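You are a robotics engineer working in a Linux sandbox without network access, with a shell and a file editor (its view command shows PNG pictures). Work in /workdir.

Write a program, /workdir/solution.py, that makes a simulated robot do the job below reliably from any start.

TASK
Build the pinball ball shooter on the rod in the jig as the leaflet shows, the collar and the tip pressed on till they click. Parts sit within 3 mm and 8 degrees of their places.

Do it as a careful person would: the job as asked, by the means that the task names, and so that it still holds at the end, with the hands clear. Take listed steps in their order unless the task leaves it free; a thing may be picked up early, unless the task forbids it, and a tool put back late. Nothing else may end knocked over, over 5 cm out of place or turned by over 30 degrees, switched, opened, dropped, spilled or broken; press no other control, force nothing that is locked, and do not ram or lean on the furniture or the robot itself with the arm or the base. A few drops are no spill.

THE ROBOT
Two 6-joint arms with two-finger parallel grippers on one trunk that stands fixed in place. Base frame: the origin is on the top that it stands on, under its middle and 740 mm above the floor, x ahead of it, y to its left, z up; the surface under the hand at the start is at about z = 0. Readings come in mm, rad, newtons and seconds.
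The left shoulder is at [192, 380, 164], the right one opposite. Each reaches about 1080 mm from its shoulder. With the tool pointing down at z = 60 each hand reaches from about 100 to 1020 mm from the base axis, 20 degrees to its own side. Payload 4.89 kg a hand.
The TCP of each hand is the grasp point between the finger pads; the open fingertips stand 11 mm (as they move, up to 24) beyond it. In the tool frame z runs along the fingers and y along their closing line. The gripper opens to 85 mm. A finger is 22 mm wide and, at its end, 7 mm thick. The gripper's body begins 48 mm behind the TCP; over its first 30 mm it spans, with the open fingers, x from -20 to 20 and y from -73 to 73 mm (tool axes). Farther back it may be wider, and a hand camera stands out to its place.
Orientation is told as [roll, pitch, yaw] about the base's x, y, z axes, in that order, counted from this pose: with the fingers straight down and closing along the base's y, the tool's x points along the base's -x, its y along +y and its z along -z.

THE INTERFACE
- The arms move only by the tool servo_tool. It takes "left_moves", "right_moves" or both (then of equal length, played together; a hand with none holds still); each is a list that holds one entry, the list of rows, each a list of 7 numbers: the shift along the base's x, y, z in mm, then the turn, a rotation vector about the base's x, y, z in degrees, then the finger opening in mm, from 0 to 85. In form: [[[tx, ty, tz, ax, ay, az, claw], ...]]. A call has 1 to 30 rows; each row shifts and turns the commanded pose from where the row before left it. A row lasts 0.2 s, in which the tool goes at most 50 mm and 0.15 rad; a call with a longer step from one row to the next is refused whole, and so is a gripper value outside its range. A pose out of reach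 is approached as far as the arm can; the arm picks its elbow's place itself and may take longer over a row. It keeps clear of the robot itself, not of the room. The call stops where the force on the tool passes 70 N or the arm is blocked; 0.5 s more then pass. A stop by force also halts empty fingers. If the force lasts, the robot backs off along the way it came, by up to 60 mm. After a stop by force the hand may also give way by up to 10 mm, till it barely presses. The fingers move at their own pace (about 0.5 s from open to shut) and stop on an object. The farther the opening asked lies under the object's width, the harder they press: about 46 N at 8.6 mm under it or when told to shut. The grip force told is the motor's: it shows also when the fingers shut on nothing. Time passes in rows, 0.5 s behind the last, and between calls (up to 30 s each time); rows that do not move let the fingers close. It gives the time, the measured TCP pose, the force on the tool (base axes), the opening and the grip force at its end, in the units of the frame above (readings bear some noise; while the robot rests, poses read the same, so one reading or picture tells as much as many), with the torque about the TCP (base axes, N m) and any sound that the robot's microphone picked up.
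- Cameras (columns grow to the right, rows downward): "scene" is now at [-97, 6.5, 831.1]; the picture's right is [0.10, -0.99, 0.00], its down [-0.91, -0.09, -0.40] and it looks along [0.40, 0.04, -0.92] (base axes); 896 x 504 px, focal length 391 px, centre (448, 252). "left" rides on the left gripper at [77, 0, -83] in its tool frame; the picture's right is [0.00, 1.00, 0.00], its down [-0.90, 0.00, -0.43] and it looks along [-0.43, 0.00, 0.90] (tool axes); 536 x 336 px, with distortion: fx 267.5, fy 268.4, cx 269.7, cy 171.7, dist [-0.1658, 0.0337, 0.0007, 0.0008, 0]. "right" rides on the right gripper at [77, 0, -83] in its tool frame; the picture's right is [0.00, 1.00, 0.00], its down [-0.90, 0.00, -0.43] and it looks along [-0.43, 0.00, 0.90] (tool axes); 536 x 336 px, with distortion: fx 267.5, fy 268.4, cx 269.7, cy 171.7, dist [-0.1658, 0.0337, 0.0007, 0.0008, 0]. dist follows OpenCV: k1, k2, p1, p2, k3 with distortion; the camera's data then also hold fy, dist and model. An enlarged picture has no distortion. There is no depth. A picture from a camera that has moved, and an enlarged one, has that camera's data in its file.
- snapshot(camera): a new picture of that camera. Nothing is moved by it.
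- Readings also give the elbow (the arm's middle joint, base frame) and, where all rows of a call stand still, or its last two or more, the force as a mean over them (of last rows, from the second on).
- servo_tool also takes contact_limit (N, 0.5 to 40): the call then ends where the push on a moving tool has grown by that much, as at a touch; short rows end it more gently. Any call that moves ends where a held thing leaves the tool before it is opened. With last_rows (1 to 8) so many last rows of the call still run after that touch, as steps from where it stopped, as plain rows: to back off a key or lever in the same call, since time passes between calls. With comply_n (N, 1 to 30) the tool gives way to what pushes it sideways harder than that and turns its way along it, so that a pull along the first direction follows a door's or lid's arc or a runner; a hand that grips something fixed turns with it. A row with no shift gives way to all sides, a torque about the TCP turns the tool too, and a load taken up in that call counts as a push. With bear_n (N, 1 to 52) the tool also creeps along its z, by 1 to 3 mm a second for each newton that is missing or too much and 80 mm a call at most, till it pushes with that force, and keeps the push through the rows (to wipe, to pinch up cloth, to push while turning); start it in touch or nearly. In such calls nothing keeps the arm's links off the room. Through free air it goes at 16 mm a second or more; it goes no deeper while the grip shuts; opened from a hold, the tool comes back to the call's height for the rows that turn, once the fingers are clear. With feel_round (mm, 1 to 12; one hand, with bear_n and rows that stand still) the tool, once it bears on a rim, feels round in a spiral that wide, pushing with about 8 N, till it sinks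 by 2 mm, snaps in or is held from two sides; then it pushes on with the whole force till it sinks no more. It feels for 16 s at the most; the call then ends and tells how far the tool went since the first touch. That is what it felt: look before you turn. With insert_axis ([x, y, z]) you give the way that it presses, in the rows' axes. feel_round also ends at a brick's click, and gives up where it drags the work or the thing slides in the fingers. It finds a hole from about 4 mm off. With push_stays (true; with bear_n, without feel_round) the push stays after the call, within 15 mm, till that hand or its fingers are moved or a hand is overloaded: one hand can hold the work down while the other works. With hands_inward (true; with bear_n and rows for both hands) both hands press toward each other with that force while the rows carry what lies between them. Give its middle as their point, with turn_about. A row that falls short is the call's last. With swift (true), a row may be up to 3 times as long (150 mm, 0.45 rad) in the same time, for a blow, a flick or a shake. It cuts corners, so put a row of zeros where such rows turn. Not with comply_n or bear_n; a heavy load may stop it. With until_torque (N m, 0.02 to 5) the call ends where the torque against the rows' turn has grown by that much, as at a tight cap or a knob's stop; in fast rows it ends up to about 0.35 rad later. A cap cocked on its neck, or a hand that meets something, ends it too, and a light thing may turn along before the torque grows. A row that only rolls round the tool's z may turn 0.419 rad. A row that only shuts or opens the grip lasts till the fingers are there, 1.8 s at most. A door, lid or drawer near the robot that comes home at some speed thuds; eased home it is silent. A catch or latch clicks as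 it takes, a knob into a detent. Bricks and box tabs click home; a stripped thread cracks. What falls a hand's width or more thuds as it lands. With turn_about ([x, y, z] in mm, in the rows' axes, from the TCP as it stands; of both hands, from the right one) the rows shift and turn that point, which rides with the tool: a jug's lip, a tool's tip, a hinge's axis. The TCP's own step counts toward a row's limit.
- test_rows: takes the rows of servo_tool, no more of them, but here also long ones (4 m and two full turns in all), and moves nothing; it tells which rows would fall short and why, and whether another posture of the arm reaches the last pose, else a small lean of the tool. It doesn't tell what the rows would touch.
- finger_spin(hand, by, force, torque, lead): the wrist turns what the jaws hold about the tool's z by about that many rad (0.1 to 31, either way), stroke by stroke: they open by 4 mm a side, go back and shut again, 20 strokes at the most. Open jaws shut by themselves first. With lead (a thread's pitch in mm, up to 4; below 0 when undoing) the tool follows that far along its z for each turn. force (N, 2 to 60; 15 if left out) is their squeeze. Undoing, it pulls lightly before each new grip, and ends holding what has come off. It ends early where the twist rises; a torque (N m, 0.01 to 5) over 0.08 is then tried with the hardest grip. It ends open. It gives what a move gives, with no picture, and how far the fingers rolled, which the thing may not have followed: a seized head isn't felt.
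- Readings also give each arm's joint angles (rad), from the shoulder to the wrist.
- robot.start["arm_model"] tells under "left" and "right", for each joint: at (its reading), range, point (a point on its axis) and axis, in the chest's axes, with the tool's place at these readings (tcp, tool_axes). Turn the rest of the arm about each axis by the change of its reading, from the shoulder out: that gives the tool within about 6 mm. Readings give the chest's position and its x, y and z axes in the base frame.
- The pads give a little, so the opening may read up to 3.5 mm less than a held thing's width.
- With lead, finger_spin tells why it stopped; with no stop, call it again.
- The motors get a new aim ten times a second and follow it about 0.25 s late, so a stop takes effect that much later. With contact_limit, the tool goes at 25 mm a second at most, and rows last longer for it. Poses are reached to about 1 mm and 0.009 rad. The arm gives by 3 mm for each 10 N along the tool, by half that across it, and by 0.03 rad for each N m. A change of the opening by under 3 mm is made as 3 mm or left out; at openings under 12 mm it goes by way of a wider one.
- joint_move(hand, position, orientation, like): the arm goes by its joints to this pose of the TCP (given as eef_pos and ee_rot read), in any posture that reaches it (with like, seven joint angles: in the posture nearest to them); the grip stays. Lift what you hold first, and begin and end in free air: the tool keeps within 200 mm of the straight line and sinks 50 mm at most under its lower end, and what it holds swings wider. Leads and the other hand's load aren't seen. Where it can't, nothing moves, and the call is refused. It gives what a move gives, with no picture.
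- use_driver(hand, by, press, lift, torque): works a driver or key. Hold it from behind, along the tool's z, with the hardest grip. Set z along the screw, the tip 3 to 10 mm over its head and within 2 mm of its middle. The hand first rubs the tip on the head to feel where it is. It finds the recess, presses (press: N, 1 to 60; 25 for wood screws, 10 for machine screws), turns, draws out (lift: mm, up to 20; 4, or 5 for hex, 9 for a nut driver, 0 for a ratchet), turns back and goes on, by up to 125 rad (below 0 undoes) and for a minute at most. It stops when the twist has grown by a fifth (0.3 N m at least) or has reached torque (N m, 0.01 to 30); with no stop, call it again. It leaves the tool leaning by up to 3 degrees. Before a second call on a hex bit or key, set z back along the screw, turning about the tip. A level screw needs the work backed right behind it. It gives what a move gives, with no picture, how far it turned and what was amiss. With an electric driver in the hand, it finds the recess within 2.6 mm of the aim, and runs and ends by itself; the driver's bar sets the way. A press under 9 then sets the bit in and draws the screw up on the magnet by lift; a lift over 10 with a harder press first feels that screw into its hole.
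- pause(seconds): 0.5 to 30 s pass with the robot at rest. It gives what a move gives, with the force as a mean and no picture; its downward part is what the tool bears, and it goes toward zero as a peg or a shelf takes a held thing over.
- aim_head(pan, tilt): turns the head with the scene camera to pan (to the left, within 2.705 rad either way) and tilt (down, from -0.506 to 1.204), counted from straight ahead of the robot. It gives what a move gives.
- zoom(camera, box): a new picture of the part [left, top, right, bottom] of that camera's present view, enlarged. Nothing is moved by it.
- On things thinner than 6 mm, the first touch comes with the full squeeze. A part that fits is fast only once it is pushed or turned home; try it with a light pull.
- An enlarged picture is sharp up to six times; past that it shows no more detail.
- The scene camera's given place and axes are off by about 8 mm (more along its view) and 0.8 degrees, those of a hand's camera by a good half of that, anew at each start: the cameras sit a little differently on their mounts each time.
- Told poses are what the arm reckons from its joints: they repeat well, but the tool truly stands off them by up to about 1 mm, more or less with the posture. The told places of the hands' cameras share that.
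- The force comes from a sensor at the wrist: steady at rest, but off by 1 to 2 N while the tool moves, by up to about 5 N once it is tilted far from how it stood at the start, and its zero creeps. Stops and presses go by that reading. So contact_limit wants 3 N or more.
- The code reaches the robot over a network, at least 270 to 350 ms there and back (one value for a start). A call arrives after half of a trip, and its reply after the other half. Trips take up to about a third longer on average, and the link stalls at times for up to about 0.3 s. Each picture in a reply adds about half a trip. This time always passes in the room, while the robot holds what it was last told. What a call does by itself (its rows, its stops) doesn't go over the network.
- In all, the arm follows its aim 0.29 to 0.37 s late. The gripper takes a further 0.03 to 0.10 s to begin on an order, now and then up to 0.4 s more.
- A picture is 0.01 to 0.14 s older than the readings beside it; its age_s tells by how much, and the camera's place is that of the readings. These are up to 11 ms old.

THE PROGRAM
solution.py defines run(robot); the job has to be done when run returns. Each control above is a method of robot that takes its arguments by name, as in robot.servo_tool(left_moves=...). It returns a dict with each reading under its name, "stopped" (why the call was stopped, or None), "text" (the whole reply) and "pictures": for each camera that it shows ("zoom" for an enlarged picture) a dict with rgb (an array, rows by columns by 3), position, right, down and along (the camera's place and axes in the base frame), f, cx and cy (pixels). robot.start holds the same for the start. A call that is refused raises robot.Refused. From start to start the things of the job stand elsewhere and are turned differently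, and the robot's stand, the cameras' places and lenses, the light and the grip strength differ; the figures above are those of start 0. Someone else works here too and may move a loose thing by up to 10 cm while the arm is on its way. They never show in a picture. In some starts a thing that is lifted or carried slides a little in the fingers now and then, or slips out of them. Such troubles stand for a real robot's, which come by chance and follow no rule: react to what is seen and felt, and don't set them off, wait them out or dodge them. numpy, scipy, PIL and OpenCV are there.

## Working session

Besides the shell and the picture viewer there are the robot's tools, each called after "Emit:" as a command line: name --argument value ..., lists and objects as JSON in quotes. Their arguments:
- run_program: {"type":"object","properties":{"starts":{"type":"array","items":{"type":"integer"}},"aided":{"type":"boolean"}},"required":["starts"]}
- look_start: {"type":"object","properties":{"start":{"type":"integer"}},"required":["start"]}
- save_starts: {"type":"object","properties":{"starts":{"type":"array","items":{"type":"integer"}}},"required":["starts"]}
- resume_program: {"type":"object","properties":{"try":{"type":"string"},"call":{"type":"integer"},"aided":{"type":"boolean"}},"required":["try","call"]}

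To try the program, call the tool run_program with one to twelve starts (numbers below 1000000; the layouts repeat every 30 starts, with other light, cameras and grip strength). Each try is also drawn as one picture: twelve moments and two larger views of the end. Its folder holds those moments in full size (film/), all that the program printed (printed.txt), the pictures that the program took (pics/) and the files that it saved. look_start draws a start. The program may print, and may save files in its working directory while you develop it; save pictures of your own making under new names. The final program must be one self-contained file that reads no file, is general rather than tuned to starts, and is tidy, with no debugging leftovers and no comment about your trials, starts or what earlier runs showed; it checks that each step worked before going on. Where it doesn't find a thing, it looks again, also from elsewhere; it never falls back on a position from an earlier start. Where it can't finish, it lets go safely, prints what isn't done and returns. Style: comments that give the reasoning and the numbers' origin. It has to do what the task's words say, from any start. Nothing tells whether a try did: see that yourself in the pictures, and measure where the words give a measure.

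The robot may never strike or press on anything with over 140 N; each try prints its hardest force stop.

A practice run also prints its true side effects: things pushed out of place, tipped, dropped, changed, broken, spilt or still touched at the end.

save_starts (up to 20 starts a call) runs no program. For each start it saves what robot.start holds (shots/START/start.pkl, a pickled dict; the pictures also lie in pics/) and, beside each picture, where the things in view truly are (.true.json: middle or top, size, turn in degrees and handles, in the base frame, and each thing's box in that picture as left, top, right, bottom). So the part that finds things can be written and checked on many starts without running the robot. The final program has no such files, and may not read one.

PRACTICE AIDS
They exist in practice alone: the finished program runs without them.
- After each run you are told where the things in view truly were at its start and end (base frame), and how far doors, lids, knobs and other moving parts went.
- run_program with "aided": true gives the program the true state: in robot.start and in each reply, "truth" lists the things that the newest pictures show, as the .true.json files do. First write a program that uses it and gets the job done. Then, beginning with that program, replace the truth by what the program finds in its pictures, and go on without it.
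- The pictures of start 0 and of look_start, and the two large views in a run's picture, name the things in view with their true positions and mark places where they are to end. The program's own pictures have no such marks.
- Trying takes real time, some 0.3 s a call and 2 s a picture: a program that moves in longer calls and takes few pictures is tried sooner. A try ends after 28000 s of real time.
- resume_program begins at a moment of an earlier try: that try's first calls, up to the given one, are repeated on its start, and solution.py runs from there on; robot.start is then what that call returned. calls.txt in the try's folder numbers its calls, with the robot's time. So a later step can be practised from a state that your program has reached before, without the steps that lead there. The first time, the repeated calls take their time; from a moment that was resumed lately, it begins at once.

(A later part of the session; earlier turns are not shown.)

```bash
cd /workdir; wc -l dev/*.py tools/*.py; cat dev/p1_geom.py
```

```text
   175 dev/a_job.py
    34 dev/e1.py
    31 dev/e2.py
    33 dev/e3.py
    36 dev/e4.py
    11 dev/e5.py
    18 dev/e6.py
    49 dev/lib0.py
   332 dev/p1_geom.py
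   336 dev/p2_plan.py
   116 dev/p3_motion.py
   107 dev/p4_view.py
   246 dev/p5_see.py
    59 dev/x_bot.py
    18 tools/ds.py
    12 tools/layouts.py
    54 tools/lib.py
    10 tools/mont.py
     5 tools/ov.py
    13 tools/summ.py
    15 tools/summ2.py
     9 tools/t_cam.py
    17 tools/t_grip.py
    23 tools/t_plan.py
    11 tools/t_r.py
    33 tools/t_reach.py
     4 tools/t_start.py
    16 tools/t_tight.py
    25 tools/t_tiles.py
    19 tools/t_w.py
  1867 total
import re
from collections import Counter
from dataclasses import dataclass, replace
from itertools import product

import cv2
import numpy as np
from scipy import ndimage, optimize
from scipy.spatial.transform import Rotation

# --------------------------------------------------------------------------------------
# Geometry (mm and rad, base frame, unless a name or a comment says otherwise)
# --------------------------------------------------------------------------------------
UP = np.array([0.0, 0.0, 1.0])
TOOL_DOWN = np.diag([-1.0, 1.0, -1.0])      # the tool's axes at roll = pitch = yaw = 0
HANDS = ("right", "left")


def turn(vector):
    return Rotation.from_rotvec(vector).as_matrix()


def heading(angle):
    return np.array([np.cos(angle), np.sin(angle), 0.0])


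def bearing(vector):
    return np.arctan2(vector[1], vector[0])


def unit(vector):
    return vector / np.linalg.norm(vector, axis=-1, keepdims=True)


def wrap(angle, period=2 * np.pi):
    return (angle + period / 2) % period - period / 2


def attitude(azimuth, lean):
    """Tool axes with the wrist leaning toward `azimuth` and the camera on the upper side.
    A negative lean tips the wrist the other way, with the camera underneath."""
    return turn(azimuth * UP) @ turn([0, lean, 0]) @ TOOL_DOWN


# --------------------------------------------------------------------------------------
# The arms. Link lengths and joint ranges are those of robot.start["arm_model"], whose
# third joint is a dummy; the left arm is the mirror image of the right one.
# --------------------------------------------------------------------------------------
SHOULDER = np.array([60.0, -420.0, 164.0])
UPPER_ARM, FOREARM, SIDE_STEP, WRIST_STEP, HAND_LENGTH = 425.0, 392.0, 134.0, 100.0, 242.0
# Ranges less a reserve of about 0.1 rad; the elbow stays bent and the wrist off its singular pose.
JOINT_LOW = np.array([-2.87, -1.55, 0.25, -1.05, 0.25, -2.95])
JOINT_HIGH = np.array([2.87, 1.85, 2.76, 4.66, 2.87, 2.95])
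MIRROR = {"right": np.array([1.0, 1.0, 1.0]), "left": np.array([1.0, -1.0, 1.0])}


def other(hand):
    return HANDS[hand == "right"]


def usable(joints):
    """Which postures are in range, with the wrist well out from the base's axis. Over that axis
    the smallest step of the tool would swing the whole arm round."""
    _, lift, elbow, pitch, _, _ = joints.T
    out = UPPER_ARM * np.sin(lift) + FOREARM * np.sin(lift + elbow) + WRIST_STEP * np.cos(lift + elbow - pitch)
    return np.all((joints > JOINT_LOW) & (joints < JOINT_HIGH), axis=1) & (out > 70)


def forward(hand, joints):
    """TCP, tool axes and the landmarks of the links for an (n, 6) array of joint angles."""
    pan, lift, elbow, pitch, swing, roll = np.atleast_2d(joints).T[:, :, None]
    out = np.cos(pan) * [1, 0, 0] + np.sin(pan) * [0, 1, 0]
    side = np.cross(UP, out)
    at_elbow = SHOULDER + UPPER_ARM * (np.sin(lift) * out + np.cos(lift) * UP)
    at_wrist = at_elbow + FOREARM * (np.sin(lift + elbow) * out + np.cos(lift + elbow) * UP)
    dip = lift + elbow - pitch
    ahead = np.cos(dip) * out - np.sin(dip) * UP
    below = -np.sin(dip) * out - np.cos(dip) * UP
    z = np.sin(swing) * below + np.cos(swing) * side
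    across = np.sin(swing) * side - np.cos(swing) * below
    x = np.sin(roll) * across - np.cos(roll) * ahead
    y = np.sin(roll) * ahead + np.cos(roll) * across
    tcp = at_wrist + SIDE_STEP * side + WRIST_STEP * ahead + HAND_LENGTH * z
    m = MIRROR[hand]
    axes = np.stack([x * m, y * m * m[1], z * m], axis=2)
    return tcp * m, axes, (SHOULDER * m + 0 * tcp, at_elbow * m, at_wrist * m, side * m, ahead * m)


def inverse(hand, tcp, axes):
    """Elbow-up joint angles, (n, 6), for n poses; rows of NaN where a pose is out of range."""
    m = MIRROR[hand]
    axes = np.reshape(axes, (-1, 3, 3))
    x, z = axes[:, :, 0] * m, axes[:, :, 2] * m
    hub = np.atleast_2d(tcp) * m - HAND_LENGTH * z - SHOULDER
    x, z = np.broadcast_to(x, hub.shape), np.broadcast_to(z, hub.shape)

    def dot(a, b):
        return np.sum(a * b, axis=1)

    with np.errstate(invalid="ignore", divide="ignore"):
        pan = wrap(bearing(hub.T) - np.arcsin(SIDE_STEP / np.hypot(hub[:, 0], hub[:, 1])))
        out = np.stack([np.cos(pan), np.sin(pan), 0 * pan], axis=1)
        side = np.cross(UP, out)
        swing = np.arccos(dot(z, side))
        dip = np.arctan2(-dot(z, out), -z[:, 2])
        ahead = np.cos(dip)[:, None] * out - np.sin(dip)[:, None] * UP
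        reach, rise = dot(hub - WRIST_STEP * ahead, out), hub[:, 2] - WRIST_STEP * ahead[:, 2]
        elbow = np.arccos((reach**2 + rise**2 - UPPER_ARM**2 - FOREARM**2) / (2 * UPPER_ARM * FOREARM))
        lift = np.arctan2(reach, rise) - np.arctan2(FOREARM * np.sin(elbow), UPPER_ARM + FOREARM * np.cos(elbow))
        roll = np.arctan2(dot(x, np.cross(ahead, z)), -dot(x, ahead))
        joints = np.stack([pan, lift, elbow, lift + elbow - dip, swing, roll], axis=1)
        joints[~usable(joints)] = np.nan
    return joints


def finger_reach(opening):
    """How far the fingertips stand beyond the TCP: 11 mm open, 24 mm shut, on the arc of
    their 57 mm parallel links."""
    return np.sqrt(57.0**2 - (opening / 2 - 4.5) ** 2) - 32.5


def hand_bubbles(opening):
    """The hand as spheres in the tool frame, a row each: x, y, z, radius and the gap to keep.
    The sizes are read from pictures of the gripper and rounded up."""
    tip, half = finger_reach(opening), opening / 2
    both = (-1, 1)
    pads = [(7 * i, j * (half + 3.6), tip - 4, 4, 2) for i in both for j in both]
    fingers = [(4 * i, j * (half + 6.5), tip - back, 7.5, 2) for i in both for j in both for back in (13, 25, 37)]
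    knuckle, heel = np.array([half + 27.5, tip - 49]), np.array([55 + 0.1 * opening, -65 - 0.3 * opening])
    outer = [(7 * i, j * y, z, 9, 3) for i in both for j in both for y, z in np.linspace(knuckle, heel, 4)]
    inner = [(0, j * y, z, 19, 3) for j in both for y, z in np.linspace([half + 8, tip - 56], [22, -86], 3)]
    palm = [(0, 0, -64, 18, 3), (0, 0, -118, 43, 5)]
    fittings = [(84, 0, -98, 21, 6), (55, 0, -114, 14, 6), (-43, 0, -95, 19, 3), (-43, 0, -110, 19, 3)]
    wrist = [(0, 0, -z, 45, 10) for z in (145, 178, 211, 244, 270)]
    return np.array(pads + fingers + outer + inner + palm + fittings + wrist)


def bubbles(hand, joints, opening):
    """A whole arm as spheres: centres (n, k, 3), radii and gaps, from the fingertips inward."""
    tcp, axes, (shoulder, elbow, wrist, side, ahead) = forward(hand, joints)
    on_hand = hand_bubbles(opening)
    centres = [tcp[:, None] + on_hand[:, :3] @ axes.transpose(0, 2, 1)]
    radii, gaps = list(on_hand[:, 3]), list(on_hand[:, 4])
    links = ((wrist + SIDE_STEP * side - 25 * ahead, wrist + SIDE_STEP * side + 60 * ahead, 46, 3),
             (wrist - 20 * side, wrist + 90 * side, 46, 4),
             (wrist + 7 * side, elbow + 7 * side, 48, 9),
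             (elbow + 10 * side, elbow + 155 * side, 66, 4),
             (elbow + 138 * side, shoulder + 138 * side, 56, 8),
             (shoulder + 150 * side, shoulder, 66, 4),
             (shoulder - 50 * UP, shoulder - 100 * UP, 68, 2))
    for a, b, radius, count in links:
        centres.append(a[:, None] + np.linspace(0, 1, count)[:, None] * (b - a)[:, None])
        radii += [radius] * count
        gaps += [14] * count
    return np.concatenate(centres, axis=1), np.array(radii), np.array(gaps)


# Ranges of spheres, in the order in which bubbles() lists them.
FINGERS, JAWS, BODY, GRIPPER = slice(0, 16), slice(0, 38), slice(38, 49), slice(0, 46)
HAND_AND_WRIST, LONG_LINKS, MOVING = slice(0, 56), slice(59, None), slice(0, -3)


def spacing(points, centres):
    """Distances from points (..., n, 3) to centres (..., m, 3), as (..., n, m)."""
    square = (np.sum(points**2, -1)[..., None] + np.sum(centres**2, -1)[..., None, :]
              - 2 * points @ np.swapaxes(centres, -1, -2))
    return np.sqrt(np.maximum(square, 0))


# --------------------------------------------------------------------------------------
# The room, as named solids. A solid is a function that gives the distance of points.
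# --------------------------------------------------------------------------------------
def capsule(a, b, radius):
    a, b = np.array(a, float), np.array(b, float)

    def distance(points):
        share = np.clip((points - a) @ (b - a) / ((b - a) @ (b - a) + 1e-9), 0, 1)
        return np.linalg.norm(points - a - share[..., None] * (b - a), axis=-1) - radius
    return distance


def slab(centre, size, yaw=0.0, rounding=0.0):
    """A box turned about z; `rounding` rounds its upright edges, up to a cylinder."""
    half, axes = np.array(size) / 2 - [rounding, rounding, 0], turn(yaw * UP)

    def distance(points):
        over = np.abs((points - centre) @ axes) - half
        flat = np.hypot(np.maximum(over[..., 0], 0), np.maximum(over[..., 1], 0)) - rounding
        return np.hypot(np.maximum(flat, 0), np.maximum(over[..., 2], 0))
    return distance


def half_space(point, outward):
    return lambda points: (points - point) @ outward


def easel(foot, facing):
    """A leaflet: an A3 sheet that leans back on a stand, as a wedge. `foot` is the middle of
    its lower edge and `facing` the way from its front to its back."""
    axes = turn(facing * UP)

    def distance(points):
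        deep, wide, high = np.moveaxis((points - foot) @ axes, -1, 0)
        profile = np.max([high * 0.485 - deep * 0.875, high - 265, deep - 193], axis=0)
        return np.hypot(np.maximum(profile, 0), np.maximum(np.abs(wide) - 210, 0))
    return distance


class Room:
    """What the arms have to keep clear of, and ways through it."""

    def __init__(self):
        # The robot's own trunk: a round foot, a plate on it and a mast that leans back.
        self.solids = {"table": half_space(np.zeros(3), UP),
                       "foot": slab([0, 0, 36], [104, 104, 72], rounding=52),
                       "plate": slab([-22, 0, 84], [196, 56, 26]),
                       "mast": capsule([0, 0, 95], [-150, 0, 750], 26),
                       "head": capsule([-150, -60, 830], [-150, 60, 830], 110)}
        self.joints, self.parks = {}, {}
        self.random = np.random.default_rng(0)

    def idle_arm(self, hand, parked=False):
        """Spheres of the arm that isn't `hand`, where it is or where it would be parked."""
        centres, radii, _ = bubbles(other(hand), (self.parks if parked else self.joints)[other(hand)], 85)
        return centres[0], radii

    def clearances(self, hand, joints, opening, ignore=(), touch=(), parked=False):
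        """The free distance round each moving sphere in each posture, and the gaps to keep.
        Solids in `ignore` don't count, those in `touch` may be as near the fingers as they like."""
        joints = np.atleast_2d(joints)
        valid = usable(joints)
        centres, radii, gaps = bubbles(hand, joints[valid], opening)
        moving = centres[:, MOVING]
        others, sizes = self.idle_arm(hand, parked)
        nearest = (spacing(moving, others) - sizes).min(axis=2)
        own = spacing(centres[:, GRIPPER], centres[:, LONG_LINKS]) - radii[LONG_LINKS] - 10
        nearest[:, GRIPPER] = np.minimum(nearest[:, GRIPPER], own.min(axis=2))
        for name, solid in self.solids.items():
            if name not in ignore:
                # The arms' bases stand in the unsurveyed ground, so only hands are kept out of it.
                which = HAND_AND_WRIST if name.startswith("unseen") else slice(None)
                distance = solid(moving[:, which])
                if name in touch:
                    distance[:, FINGERS] = np.inf
                nearest[:, which] = np.minimum(nearest[:, which], distance)
        result = np.full((len(joints), moving.shape[1]), -999.0)
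        result[valid] = nearest - radii[MOVING]
        return result, gaps[MOVING]

    def leeway(self, *arguments, **options):
        """For each posture the least clearance, as a multiple of the gap to keep: 1 is enough."""
        clearances, gaps = self.clearances(*arguments, **options)
        return (clearances / gaps).min(axis=1)

    def in_sight(self, hand, joints, eyes, points, ignore=()):
        """Whether the straight lines from points to eyes pass all solids, the idle arm and the
        long links of the arm that looks (`joints`: one posture, or one for each line)."""
        eyes, points = np.broadcast_arrays(np.atleast_2d(eyes), np.atleast_2d(points))
        rays = (eyes - points)[:, None]
        own, radii, _ = bubbles(hand, joints, 85)
        idle = self.idle_arm(hand)[0]
        clear = np.ones(len(points), bool)
        for centres, sizes in ((own[:, LONG_LINKS], radii[LONG_LINKS]), (idle[BODY.start:], radii[BODY.start:])):
            offsets = centres - points[:, None]
            shares = np.clip(np.sum(offsets * rays, axis=2) / np.sum(rays**2, axis=2), 0, 1)
            clear &= np.all(np.linalg.norm(offsets - shares[..., None] * rays, axis=2) > sizes, axis=1)
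        samples = points[:, None] + np.linspace(0, 1, 36)[:, None] ** 1.5 * rays
        for name, solid in self.solids.items():
            if name not in ("table", "block", "pegs", *ignore) and not name.startswith("unseen"):
                clear &= solid(samples).min(axis=1) > 1
        return clear

    @staticmethod
    def between(a, b, step=0.02):
        count = int(np.abs(b - a).max() / step) + 2
        return a + np.linspace(0, 1, count)[:, None] * (b - a)

    def route(self, hand, goal, opening, load=0.0):
        """Postures that lead from where the arm is to `goal`, or None: straight in joint space if
        that is free, else by a detour. A held part stands out from the fingertips by `load`."""
        start = self.joints[hand]
        if not usable(goal[None])[0]:
            return None
        ends, gaps = self.clearances(hand, [start, goal], opening)
        heights = forward(hand, [start, goal])[0][:, 2]

        def free(a, b, step=0.02):
            # Near a tight end a sphere may be as close to things as it is at that end. The hand
            # doesn't dip toward the table, where a part may have been moved.
            path = self.between(a, b, step)
            allowed = np.min([end - 1.5 + 60 * np.abs(path - pose).max(axis=1, keepdims=True)
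                              for end, pose in zip(ends, (start, goal))], axis=0)
            return (forward(hand, path)[0][:, 2].min() > min(*heights, 150) - 10
                    and np.all(self.clearances(hand, path, opening)[0] >= np.minimum(allowed, wanted)))

        def shifted(joints, by):
            tcp, axes, _ = forward(hand, joints)
            return inverse(hand, tcp + by, axes)

        def exits(joints):
            """The posture itself, and the openest ones to which the hand can be drawn from it."""
            ways = [UP] + [unit(UP + slope * heading(k * np.pi / 4)) for slope in (0.4, 1.2) for k in range(8)]
            options = shifted(joints, np.array([length * way for length in (70, 180) for way in ways]))
            room = np.minimum(self.clearances(hand, options, opening)[0] - wanted, 20).min(axis=1)
            return [joints] + [options[k] for k in np.argsort(-room, kind="stable")[:12]
                               if room[k] > 0 and free(joints, options[k])][:3]

        # In transit the lagging arm cuts corners, so it keeps 35 mm, or 18 if there's no such way.
        for berth in (35.0, 18.0):
            wanted = np.full(len(gaps), berth)
            wanted[FINGERS] += load
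            ways = [[]] + [[shifted(end, max(top - height, 0) * UP)[0] for end, height in zip((start, goal), heights)]
                           for top in (130, 200, 270, 340, 420)]
            for way in ways:
                way = [start, *way, goal]
                if not np.isnan(way).any() and all(free(a, b) for a, b in zip(way, way[1:])):
                    return way
            # Random stations round the direct way, with the arm drawn in or raised.
            heads, tails = exits(start), exits(goal)
            stations = start + self.random.uniform(0, 1, (600, 6)) * (goal - start)
            stations += self.random.normal([0, -0.2, -0.2, -0.4, 0, 0], 0.4, (600, 6))
            stations = stations[np.all(self.clearances(hand, stations, opening)[0] > wanted, axis=1)]
            stations = sorted(stations, key=lambda s: np.linalg.norm(s - start) + np.linalg.norm(s - goal))
            for station in heads[1:] + tails[1:] + stations[:50]:
                links = []
                for options in (heads, tails):
                    links += [next((end for end in options if free(end, station, 0.1) and free(end, station)), None)]
                    if links[-1] is None:
                        break
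                else:
                    return [start, links[0], station, links[1], goal]
        return None
```

```bash
cd /workdir; cat dev/p2_plan.py
```

```text
# --------------------------------------------------------------------------------------
# The parts. Sizes are measured in enlarged pictures; the seats follow from stacking the
# parts, in the leaflet's order, on the knob that stands out of the jig.
# --------------------------------------------------------------------------------------
ROD_TOP = 196.0
JIG_SIZE = np.array([70.0, 110.0, 28.0])
BLOCK_SIZE = np.array([150.0, 60.0, 10.0])      # the board on whose peg the long spring waits
FLANGE = np.array([56.0, 44.0, 5.0])


@dataclass(frozen=True)
class Part:
    name: str
    radius: float               # where it is gripped
    length: float
    seat: float = 0.0           # height of its lower face in the finished shooter
    grip_height: float = 0.0    # of the fingers' lowest corner over that face
    clicks: bool = False


SHORT_SPRING = Part("short spring", 9.0, 19.0, 32.0, 3.0)
HOUSING = Part("housing", 9.25, 45.0, 51.0, 22.0)
LONG_SPRING = Part("long spring", 7.0, 67.0, 96.0, 30.0)
COLLAR = Part("collar", 9.0, 10.0, 164.0, 2.0, clicks=True)
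TIP = Part("tip", 8.0, 22.0, 180.5, 3.0, clicks=True)
PARTS = (SHORT_SPRING, HOUSING, LONG_SPRING, COLLAR, TIP)
# These two stay where they are, but they are looked for in the same way.
JIG = Part("jig", JIG_SIZE[0] / 2, JIG_SIZE[2])
BLOCK = Part("block", BLOCK_SIZE[1] / 2, BLOCK_SIZE[2])


@dataclass
class Pose:
    """A frame. A part's origin is the middle of its lower face, its z its own axis and its x,
    for the housing, the flange's length."""
    at: np.ndarray
    axes: np.ndarray

    def __matmul__(self, other):
        return Pose(self.at + self.axes @ other.at, self.axes @ other.axes)

    def inverted(self):
        return Pose(-self.axes.T @ self.at, self.axes.T)

    def place(self, points):
        return self.at + np.asarray(points, float) @ self.axes.T

    def shifted(self, by):
        return Pose(self.at + by, self.axes)

    @property
    def upright(self):
        return self.axes[2, 2] > 0.9


def standing(at, yaw=0.0):
    return Pose(np.array(at, float), turn(yaw * UP))


def lying(part, ground, yaw, edge=0):
    """A part on its side over a point, with its upper end toward `yaw`. The housing then slopes,
    since it rests on one of its flange's edges."""
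    slope = np.arctan2(FLANGE[edge] / 2 - part.radius, part.length - FLANGE[2]) if part is HOUSING else 0
    axes = turn(yaw * UP) @ turn([0, np.pi / 2 + slope, 0]) @ turn(edge * np.pi / 2 * UP)
    height = part.radius * np.cos(slope) + part.length / 2 * np.sin(slope)
    return Pose(ground + height * UP - part.length / 2 * axes[:, 2], axes)


def middle_of(part, pose):
    return pose.place(part.length / 2 * UP)


def ground_of(part, pose):
    """The point of its support under a resting part."""
    if pose.upright:
        return pose.at
    return middle_of(part, pose) * [1, 1, 0] + (pose.place(part.length * UP)[2] - part.radius) * UP


def swung(part, pose, angle):
    """The part turned about the vertical through its middle."""
    axes = turn(angle * UP) @ pose.axes
    return Pose(middle_of(part, pose) - part.length / 2 * axes[:, 2], axes)


def solid_of(part, pose):
    back = pose.inverted()
    pieces = [slab(part.length / 2 * UP, [2 * part.radius] * 2 + [part.length], rounding=part.radius)]
    if part is HOUSING:
        pieces.append(slab(FLANGE[2] / 2 * UP, FLANGE + [0, 0, 4], rounding=8))
    if part is BLOCK:
        pieces = [slab(part.length / 2 * UP, BLOCK_SIZE)]
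    return lambda points: np.min([piece(back.place(points)) for piece in pieces], axis=0)


def pegs_of(block):
    """The block has a peg in its middle and one 50 mm toward either this or that end."""
    pegs = [slab(block.place([x, 0, 15]), [10, 10, 12], rounding=5) for x in (-50, 0, 50)]
    return lambda points: np.min([peg(points) for peg in pegs], axis=0)


# --------------------------------------------------------------------------------------
# Choosing a grip. With the tool leaning by 40 degrees the hand camera looks straight down
# the held part's bore, and the rod passes the palm, so that a part can be led down to its
# seat. Other leans are taken as the room demands. A part that lies on its side is gripped
# from above and turned upright by tipping the whole hand.
# --------------------------------------------------------------------------------------
CAMERA_AT = np.array([77.0, 0.0, -83.0])
CAMERA_AXES = Rotation.from_matrix(np.array([[0, 1, 0], [-0.903, 0, -0.43], [-0.43, 0, 0.903]]).T).as_matrix()
PAD_HALF_WIDTH = 11.0
AZIMUTHS = np.radians(np.arange(0, 360, 7.5))
SIDE_ROOM = (8.0, 5.0, 3.0)     # per finger while it comes down beside a part; less in a tight spot


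@dataclass
class Grip:
    hand: str
    tool: Pose          # the tool's pose as the fingers shut
    held: Pose          # the part's pose in the tool frame
    width: float        # of the part between the pads
    opening: float      # on the way down
    cost: float
    goal: Pose = None   # the part's pose where it is to be let go, for a move across the table


def grip_poses(part, pose, to_rod):
    """Tool poses that would hold the part: a list of (pose, width, cost)."""
    found = []
    if pose.upright:
        tip = finger_reach(2 * part.radius)
        for degrees in (40, 32, 48, 24, 12, 0) if to_rod else (30, 15, 0, -15, -30, 45):
            lean = np.radians(degrees)
            # The part's axis runs through the pad's lowest corner, or its end when upright.
            x = -(PAD_HALF_WIDTH - 1) * np.clip(degrees / 40, -1, 1)
            height = part.grip_height + (PAD_HALF_WIDTH - abs(x)) * abs(np.sin(lean))
            for azimuth in AZIMUTHS:
                axes = attitude(azimuth, lean)
                found.append((Pose(pose.place(height * UP) - axes @ [x, 0, tip], axes), 2 * part.radius,
                              abs(degrees - (40 if to_rod else 30)) / 30))
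        return found
    way = bearing(pose.axes[:, 2])
    # (azimuth, width, place along the axis, cost): across the body with the camera at the upper
    # end, as the rod needs it. For a mere move also the other way round, by one end only, or by
    # the two end faces. The housing's flange leaves just the first way.
    holds = [(way + np.pi, 2 * part.radius, part.length * (0.7 if part is HOUSING else 0.5), 0.0)]
    freely = not to_rod and part is not HOUSING
    if freely:
        holds = [(way + half_turn, 2 * part.radius, part.length * share, 2 * abs(share - 0.5))
                 for half_turn in (0, np.pi) for share in (0.5, 0.25, 0.75, 0.1, 0.9)]
        holds += [(way + side * np.pi / 2, part.length, part.length / 2, 1.0) for side in (-1, 1) if part is TIP]
    for azimuth, width, along, extra in holds:
        for degrees in range(-36, 49 if freely else 13, 12):
            lean = np.radians(degrees)
            axes = attitude(azimuth, lean)
            # The lowest corner passes 2 mm over the table, and the stretch of the pad that is
            # level with the part's axis is centred on the place to be held.
            corner = np.array([-PAD_HALF_WIDTH * np.copysign(1, lean), 0, finger_reach(width)])
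            depth, slope = part.radius - 2.0, max(abs(np.tan(lean)), 1e-6)
            away = min(depth / slope, (2 * PAD_HALF_WIDTH - depth * abs(np.sin(lean))) / np.cos(lean))
            shift = np.copysign(1, lean) * (away - depth * slope) / 2 * heading(azimuth)
            found.append((Pose(pose.place(along * UP) - depth * UP + shift - axes @ corner, axes), width,
                          extra + abs(degrees - (-24 if to_rod else 0)) / 60))
    return found


def hover_height(part, pose):
    """How far over its gripping pose the hand waits: the fingertips clear the part by 25 mm."""
    return 25 + (part.length - part.grip_height if pose.upright else 2 * part.radius)


def lowest_on_rod(part, held):
    """The lowest height to which the hand can lead the part (`held` is its pose in the tool
    frame) before the rod's top comes too near the palm or the camera."""
    spheres = hand_bubbles(2 * part.radius)[BODY]
    x, y, z = held.inverted().place(spheres[:, :3]).T
    room = (spheres[:, 3] + spheres[:, 4] + 4) ** 2 - x**2 - y**2
    return max([part.seat, *(ROD_TOP - z + np.sqrt(np.abs(room)))[room > 0]])


def angles_between(axes, others):
    """The angles by which each of `axes` differs from the nearest of `others`; pi if there is none."""
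    traces = np.einsum("nij,mij->nm", axes, np.reshape(others, (-1, 3, 3)))
    return np.arccos(np.clip((traces.max(axis=1, initial=-1) - 1) / 2, -1, 1))


def crowding(tools, opening):
    """A cost for nearing the arms' bases, from which the robot itself keeps up to 35 mm."""
    spheres = hand_bubbles(opening)
    centres = np.array([tool.place(spheres[:, :3]) for tool in tools])
    gaps = [capsule(SHOULDER * mirror * [1, 1, 0], SHOULDER * mirror, 68)(centres) for mirror in MIRROR.values()]
    return np.maximum(40 - (np.minimum(*gaps) - spheres[:, 3]).min(axis=1), 0) / 15


class Planner:
    def __init__(self, room, jig, hand):
        self.room, self.jig = room, jig     # the jig's x points at the leaflet, its y along its length
        self.hand = hand                    # the one at work; the other is parked
        self.spoilt = []                    # grips that failed on the part where it rests now

    def column(self, hand, tools, rises, opening, ignore=(), touch=()):
        """Leeway (at most 3) of each tool pose when it is raised by each of `rises`."""
        at, axes = np.array([t.at for t in tools]), np.array([t.axes for t in tools])
        least = np.full(len(tools), 3.0)
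        for rise in rises:
            alive = least >= 1
            if alive.any():
                joints = inverse(hand, at[alive] + rise * UP, axes[alive])
                least[alive] = np.minimum(least[alive], self.room.leeway(hand, joints, opening, ignore, touch, True))
        return least

    def travel_cost(self, hand, tools, start=None):
        joints = inverse(hand, np.array([t.at for t in tools]), np.array([t.axes for t in tools]))
        start = self.room.joints[hand] if start is None else start
        return 0.08 * np.nan_to_num(np.linalg.norm(joints - start, axis=1), nan=99)

    def on_table(self, hand, part, pose, tools, opening):
        """Leeway of the fingers' way down beside a part that rests at `pose`."""
        height = ground_of(part, pose)[2]
        supports = ["table"] + [thing.name for thing in (BLOCK, JIG) if height > thing.length - 3]
        rises = np.linspace(0, hover_height(part, pose) + 15, 5)
        return self.column(hand, tools, rises, opening, (part.name,), supports)

    def down_the_rod(self, hand, tools, rises, opening, start=None):
        """The tool poses whose way down the rod is free, with their costs, the best first."""
        leeway = self.column(hand, tools, rises, opening, ("rod", "stack"))
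        costs = self.travel_cost(hand, tools, start) + 0.4 * (3 - leeway)
        return [(tools[k], costs[k]) for k in np.argsort(costs) if leeway[k] >= 1]

    def grips(self, part, pose, to_rod):
        """The grips that the room allows, the best first. A spring or the collar on its side may
        go on with either end up."""
        either_end = to_rod and not pose.upright and part not in (HOUSING, TIP)
        candidates = [(*found, seen_as) for seen_as in [pose, swung(part, pose, np.pi)][:1 + either_end]
                      for found in grip_poses(part, seen_as, to_rod)]
        result = []
        for hand, width in product(HANDS, {c[1] for c in candidates}):
            rest = [c for c in candidates if c[1] == width]
            spoilt = [grip.tool.axes for grip in self.spoilt if grip.hand == hand and to_rod == (grip.goal is None)]
            for tightness, side_room in enumerate(SIDE_ROOM):
                if not rest:
                    break
                tools, opening = [c[0] for c in rest], width + 2 * side_room
                leeway = self.on_table(hand, part, pose, tools, opening)
                unlike = angles_between(np.array([tool.axes for tool in tools]), spoilt)
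                costs = (self.travel_cost(hand, tools) + 0.4 * (3 - leeway) + 0.5 * tightness + crowding(tools, opening)
                         + 0.8 * (hand != self.hand) + 4 * np.maximum(0.5 - unlike, 0))
                result += [Grip(hand, tool, tool.inverted() @ seen_as, width, opening, own_cost + cost)
                           for (tool, _, own_cost, seen_as), gap, cost, angle in zip(rest, leeway, costs, unlike)
                           if gap >= 1 and angle > 0.05]
                rest = [c for c, gap in zip(rest, leeway) if -4 < gap < 1]
        return sorted(result, key=lambda grip: grip.cost)

    def onto_rod(self, hand, part, held, start=None):
        """Tool poses, with their costs, that put the held part's lower face at the rod's top."""
        along_jig = bearing(self.jig.axes[:, 1])
        spins = [along_jig, along_jig + np.pi] if part is HOUSING else AZIMUTHS
        tools = [standing(self.jig.place(ROD_TOP * UP), spin) @ held.inverted() for spin in spins]
        rises = np.linspace(45, lowest_on_rod(part, held) - ROD_TOP, 5)
        return self.down_the_rod(hand, tools, rises, 2 * part.radius + 16, start)

    def straight_to_rod(self, part, pose, most_fall):
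        best, tried = None, Counter()
        for grip in self.grips(part, pose, True):
            kind = (grip.hand, round(grip.held.axes[2, 2], 2))
            if best and grip.cost > best.cost:
                break
            # Round parts in the same hold have the same ways onto the rod, so two tries tell.
            if lowest_on_rod(part, grip.held) - part.seat > most_fall or tried[kind] >= (12 if part is HOUSING else 2):
                continue
            tried[kind] += 1
            ways = self.onto_rod(grip.hand, part, grip.held, inverse(grip.hand, grip.tool.at, grip.tool.axes)[0])
            if ways and (best is None or grip.cost + ways[0][1] < best.cost):
                grip.cost += ways[0][1]
                best = grip
        return best

    def by_way_of_table(self, part, pose, most_fall):
        """A grip with which the part is first moved to an open spot, from where it can go on."""
        grips = self.grips(part, pose, False)[:30]
        ground = ground_of(part, pose)
        spots = self.jig.place([(x, y, 0) for x in range(-160, 101, 40) for y in range(-320, 321, 40)])
        free = np.min([solid(spots + z * UP) for name, solid in self.room.solids.items()
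                       for z in (10, 90) if name not in ("table", part.name)], axis=0)
        spots, free = spots[free > 55], free[free > 55]
        order = np.argsort(np.linalg.norm(spots - ground, axis=1) - 3 * np.minimum(free, 110))
        for spot, spin in product(spots[order[:30]], np.radians([0, 45, -45, 90, -90, 135, -135, 180])):
            goal = swung(part, pose, spin).shifted(spot - ground)
            for hand in dict.fromkeys(grip.hand for grip in grips):
                own = [grip for grip in grips if grip.hand == hand]
                tools = [goal @ grip.held.inverted() for grip in own]
                fine = (self.on_table(hand, part, goal, tools, 40) >= 1.5) & (crowding(tools, 40) == 0)
                if fine.any() and own[np.argmax(fine)].cost < grips[0].cost + 1:
                    onward = self.straight_to_rod(part, goal, most_fall)
                    if onward and onward.cost < 2:
                        return replace(own[np.argmax(fine)], goal=goal)
        return None

    def plan(self, part, pose):
        """A spring may slide the last 60 mm by itself, which is less than a hand's width. Only
        if no move across the table helps is a longer slide accepted."""
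        return (self.straight_to_rod(part, pose, 60) or self.by_way_of_table(part, pose, 60)
                or self.straight_to_rod(part, pose, ROD_TOP))

    def choose_parks(self):
        """For each arm a folded posture that keeps its shoulder and hand far from the work."""
        work = self.jig.place([(x, y, 200) for x in (-120, 100) for y in (-250, 0, 250)])
        for hand in HANDS:
            pans = np.linspace(JOINT_LOW[0] + 0.1, JOINT_HIGH[0] - 0.1, 29)
            options = np.array([[pan, *FOLDED] for pan in pans])
            centres, radii, _ = bubbles(hand, options, 85)
            distance = (spacing(centres, work) - radii[:, None]).min(axis=1)
            merit = np.minimum(distance, 300).mean(axis=1) - 6 * np.abs(pans - self.room.joints[hand][0])
            free = self.room.clearances(hand, options, 85)[0].min(axis=1) > 35
            self.room.parks[hand] = self.room.joints[hand]
            for index in np.argsort(-merit):
                if free[index] and self.room.route(hand, options[index], 85):
                    self.room.parks[hand] = options[index]
                    break


FOLDED = (-0.15, 0.5, 0.35, np.pi / 2, 0.0)     # the joints after the first: upright, hand down


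def furnish(room, jig):
    """What follows from the jig's place. The table is 800 mm deep, with the jig 480 mm from
    the wall; beyond the surveyed width there may be other work as tall as a leaflet."""
    facing = bearing(jig.axes[:, 0])
    room.solids["jig"] = slab(jig.place(JIG_SIZE[2] / 2 * UP), JIG_SIZE + [0, 0, 2], facing)
    room.solids["rod"] = capsule(jig.at, jig.place(ROD_TOP * UP), 6)
    room.solids["wall"] = half_space(jig.place([465, 0, 0]), -jig.axes[:, 0])
    for side in (-1, 1):
        room.solids[f"unseen {side}"] = slab(jig.place([0, side * 940, 0]), [1000, 1000, 70], facing)
        room.solids[f"unseen {side} far"] = slab(jig.place([0, side * 1070, 0]), [1000, 1000, 170], facing)
        room.solids[f"unseen {side} back"] = slab(jig.place([630, side * 980, 0]), [1000, 1000, 550], facing)
```

```bash
cd /workdir; cat dev/p3_motion.py dev/p4_view.py
```

```text
# --------------------------------------------------------------------------------------
# Moving the arms
# --------------------------------------------------------------------------------------
class Setback(Exception):
    """A step went wrong in a way that a fresh look and another try may mend."""


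def step_between(a, b):
    return np.r_[b.at - a.at, Rotation.from_matrix(b.axes @ a.axes.T).as_rotvec(degrees=True)]


def stride(step):
    """A step's length, with the turn counted so that a row's two limits (50 mm, 0.15 rad) agree."""
    return max(np.linalg.norm(step[:3]), 5.9 * np.linalg.norm(step[3:]))


class Arms:
    REST = np.zeros(6)

    def __init__(self, robot, room):
        self.robot, self.room, self.readings = robot, room, {}
        self.claw = dict.fromkeys(HANDS, 85.0)      # the opening that each hand was last told
        self.clicks = 0
        self.note(robot.start)

    def note(self, reply):
        self.readings.update(reply)
        self.clicks += sum(line.startswith("heard") and ("snap" in line or "click" in line)
                           for line in reply["text"].splitlines())
        for hand in HANDS:
            self.room.joints[hand] = np.delete(self.readings[f"{hand}_joint angles"], 2)

    def tool(self, hand):
        return Pose(np.array(self.readings[f"{hand}_eef_pos"], float),
                    Rotation.from_euler("xyz", self.readings[f"{hand}_ee_rot"]).as_matrix() @ TOOL_DOWN)

    def force(self, hand):
        return np.array(self.readings[f"{hand}_wrist_force"], float)

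    def opening(self, hand):
        return self.readings[f"{hand}_opening"]

    def play(self, hand, steps, **options):
        """Runs the steps, a row each. True if a touch that was asked for ended them."""
        for first in range(0, len(steps), 30):
            rows = [[*map(float, step), float(self.claw[hand])] for step in steps[first:first + 30]]
            try:
                reply = self.robot.servo_tool(**{f"{hand}_moves": [rows]}, **options)
            except self.robot.Refused as refusal:
                raise Setback(f"a move was refused: {refusal}") from refusal
            self.note(reply)
            if reply["stopped"]:
                if "as was asked" in reply["text"]:
                    return True
                raise Setback(f"a move was stopped: {reply['stopped']}")
        return False

    def line(self, hand, goal, pace=30.0, **options):
        """Straight to a tool pose, at `pace` mm a row. Steps count from the measured pose, so
        the half millimetre by which the arm falls short doesn't add up."""
        step = step_between(self.tool(hand), goal)
        count = max(int(np.ceil(stride(step) / pace)), 1)
        return self.play(hand, [step / count] * count + [self.REST], **options)

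    def shift(self, hand, by, pace=30.0, **options):
        return self.line(hand, self.tool(hand).shifted(by), pace, **options)

    def fingers(self, hand, opening):
        if opening != self.claw[hand] or abs(opening - self.opening(hand)) > 3:
            self.claw[hand] = opening
            self.play(hand, [self.REST])
        return self.opening(hand)

    def would_reach(self, hand, way, goals):
        """Asks the robot, which has its own rules for keeping clear of itself, whether it would
        get to the last of the poses `way` and on to each of `goals`."""
        way = way[::-(len(way) // 24 + 1)][::-1]
        poses = [self.tool(hand), *way, *goals]
        rows = [[*map(float, step_between(a, b)), float(self.claw[hand])] for a, b in zip(poses, poses[1:])]
        try:
            text = self.robot.test_rows(**{f"{hand}_moves": [rows]})["text"]
        except self.robot.Refused:
            return False
        short = re.findall(r"\d+", text.partition("fall short:")[2].partition("(")[0])
        return all(int(row) < len(way) for row in short)

    def go(self, hand, goal, load=0.0, then=()):
        """To a posture, round whatever is in the way; slowly where things are near. False, with
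        nothing moved, if there is no way there and on to the tool poses `then`."""
        way = self.room.route(hand, goal, self.opening(hand), load)
        if way is None:
            return False
        stations, steps = [self.tool(hand)], []
        for a, b in zip(way, way[1:]):
            path = self.room.between(a, b, 0.008)
            poses = [Pose(*pose) for pose in zip(*forward(hand, path)[:2])]
            paces = np.clip(self.room.clearances(hand, path, self.opening(hand))[0].min(axis=1), 20, 45)
            for pose, after, pace in zip(poses, poses[1:] + [None], paces):
                if after is None or stride(step_between(stations[-1], after)) > pace:
                    steps.append(step_between(stations[-1], pose))
                    stations.append(pose)
            steps.append(self.REST)
        if not self.would_reach(hand, stations[1:], then):
            return False
        self.play(hand, steps)
        if self.short_of(hand, stations[-1]) > 15:
            raise Setback("the arm didn't get where it was sent")
        return True

    def reach(self, hand, tool, load=0.0, then=()):
        return self.go(hand, inverse(hand, tool.at, tool.axes)[0], load, then)

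    def short_of(self, hand, tool):
        return stride(step_between(self.tool(hand), tool))


# --------------------------------------------------------------------------------------
# Taking pictures. Only the hand cameras are used: they can go where the view is free, and
# their mounting error can be measured against the jig.
# --------------------------------------------------------------------------------------
SURVEY_RAY = np.array([0.0, -0.17, 0.985])      # camera axes: 10 degrees up, clear of the fingers
GRIP_RAY = np.array([0.0, 0.216, 0.976])        # between the fingers, as a held part is seen
FAINT_EDGE = 0.035      # change of brightness per pixel that counts half; the grain gives a third of it


def sample(image, pixels):
    """The image between its pixels, for a two-dimensional array of them; 0 outside."""
    return cv2.remap(image, pixels.real.astype(np.float32), pixels.imag.astype(np.float32), cv2.INTER_LINEAR)


def told_pose(picture):
    return Pose(np.array(picture["position"], float),
                Rotation.from_matrix(np.array([picture[key] for key in ("right", "down", "along")]).T).as_matrix())


class View:
    """An enlarged (hence undistorted) picture. Pixels are complex numbers, column + i row."""

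    def __init__(self, picture, tool, mount):
        self.tool, self.camera = tool, tool @ mount
        self.focal, self.centre = picture["f"], complex(picture["cx"] - 0.5, picture["cy"] - 0.5)
        self.rgb = cv2.GaussianBlur(np.asarray(picture["rgb"], np.float32), (0, 0), 1.0)
        red, _, blue = np.moveaxis(self.rgb, 2, 0)
        self.warmth = (red - blue) / (red + blue + 20)
        self.shade = np.log(self.rgb.mean(axis=2) + 10)
        # Slopes of the logarithm don't depend on the light. Squaring them as complex numbers
        # makes an edge look the same whichever side is the brighter, which on metal changes.
        logs = np.log(self.rgb + 15)
        slopes = (cv2.Sobel(logs, -1, 1, 0) + 1j * cv2.Sobel(logs, -1, 0, 1)) / 8
        field = np.mean(slopes**2, axis=2) / (np.mean(np.abs(slopes) ** 2, axis=2) + FAINT_EDGE**2)
        self.fields = {0: np.dstack([field.real, field.imag]).astype(np.float32)}
        self.busy = np.abs(field).astype(np.float32)

    def edges(self, pixels, blur):
        """Strength (up to 1) and doubled direction of the edges, spread over `blur` pixels."""
        blur = round(blur * 2) / 2
        if blur not in self.fields:
            self.fields[blur] = cv2.GaussianBlur(self.fields[0], (0, 0), blur)
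        return sample(self.fields[blur], pixels) @ [1, 1j]

    def project(self, points):
        x, y, depth = np.moveaxis((points - self.camera.at) @ self.camera.axes, -1, 0)
        return self.centre + self.focal * (x + 1j * y) / np.maximum(depth, 1)

    def inside(self, pixels, margin=0):
        rows, columns = self.rgb.shape[:2]
        return ((pixels.real >= margin) & (pixels.real < columns - 1 - margin)
                & (pixels.imag >= margin) & (pixels.imag < rows - 1 - margin))

    def scale(self, point):
        """Pixels per mm at a point."""
        return self.focal / ((point - self.camera.at) @ self.camera.axes[:, 2])


class Eyes:
    def __init__(self, robot, arms):
        self.robot, self.arms, self.room = robot, arms, arms.room
        self.lenses = {hand: robot.start["pictures"][hand] for hand in HANDS}
        self.mounts = {hand: arms.tool(hand).inverted() @ told_pose(self.lenses[hand]) for hand in HANDS}

    def camera(self, hand):
        return self.arms.tool(hand) @ self.mounts[hand]

    def picture(self, hand, point=None, height=None):
        """Enlarged so that `height` mm round the point fill the picture; without one, all of it."""
        lens = self.lenses[hand]
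        size = np.array(lens["rgb"].shape[1::-1], float)
        middle, half = size / 2, size / 2
        if point is not None:
            x, y, depth = self.camera(hand).inverted().place(point)
            square = (x * x + y * y) / depth**2
            bend = 1 + lens["dist"][0] * square + lens["dist"][1] * square**2
            half = half * np.clip(lens["f"] * height / depth / size[1], 1 / 6, 1)
            middle = np.clip([lens["cx"], lens["cy"]] + lens["f"] * bend * np.array([x, y]) / depth, half, size - half)
        reply = self.robot.zoom(camera=hand, box=[float(edge) for edge in (*(middle - half), *(middle + half))])
        return View(reply["pictures"]["zoom"], self.arms.tool(hand), self.mounts[hand])

    def viewpoints(self, hand, point, distance, slants, ray, ignore, unlike):
        """Free postures that see the point along `ray`, slanted by so many degrees from straight
        above (either way). Those come first that are turned well away from the views `unlike`,
        then those of the earlier slants, then the nearer ones."""
        ray = CAMERA_AXES @ ray
        plumb = np.arctan2(-ray[0], ray[2])
        options = [(attitude(azimuth, plumb + np.radians(sign * slant)), rank) for rank, slant in enumerate(slants)
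                   for sign in ((1, -1) if slant else (1,)) for azimuth in AZIMUTHS[::2]]
        axes, ranks = map(np.array, zip(*options))
        eyes = point - distance * axes @ ray
        joints = inverse(hand, eyes - axes @ self.mounts[hand].at, axes)
        free = self.room.clearances(hand, joints, 85)[0].min(axis=1) > 25
        free[free] = self.room.in_sight(hand, joints[free], eyes[free], point, ignore)
        costs = (np.linalg.norm(joints - self.room.joints[hand], axis=1) + 2 * ranks
                 + 12 * np.maximum(1.5 - angles_between(axes, [view.tool.axes for view in unlike]), 0))
        return joints[free][np.argsort(costs[free])]

    def look(self, hand, point, height, distance, slants, ray=SURVEY_RAY, ignore=(), unlike=()):
        """A picture of the point from the best viewpoint in reach, or None if there is none."""
        for posture in self.viewpoints(hand, point, distance, slants, ray, ignore, unlike)[:6]:
            if self.arms.go(hand, posture):
                self.arms.fingers(hand, 85)
                return self.picture(hand, point, height)
        return None
```

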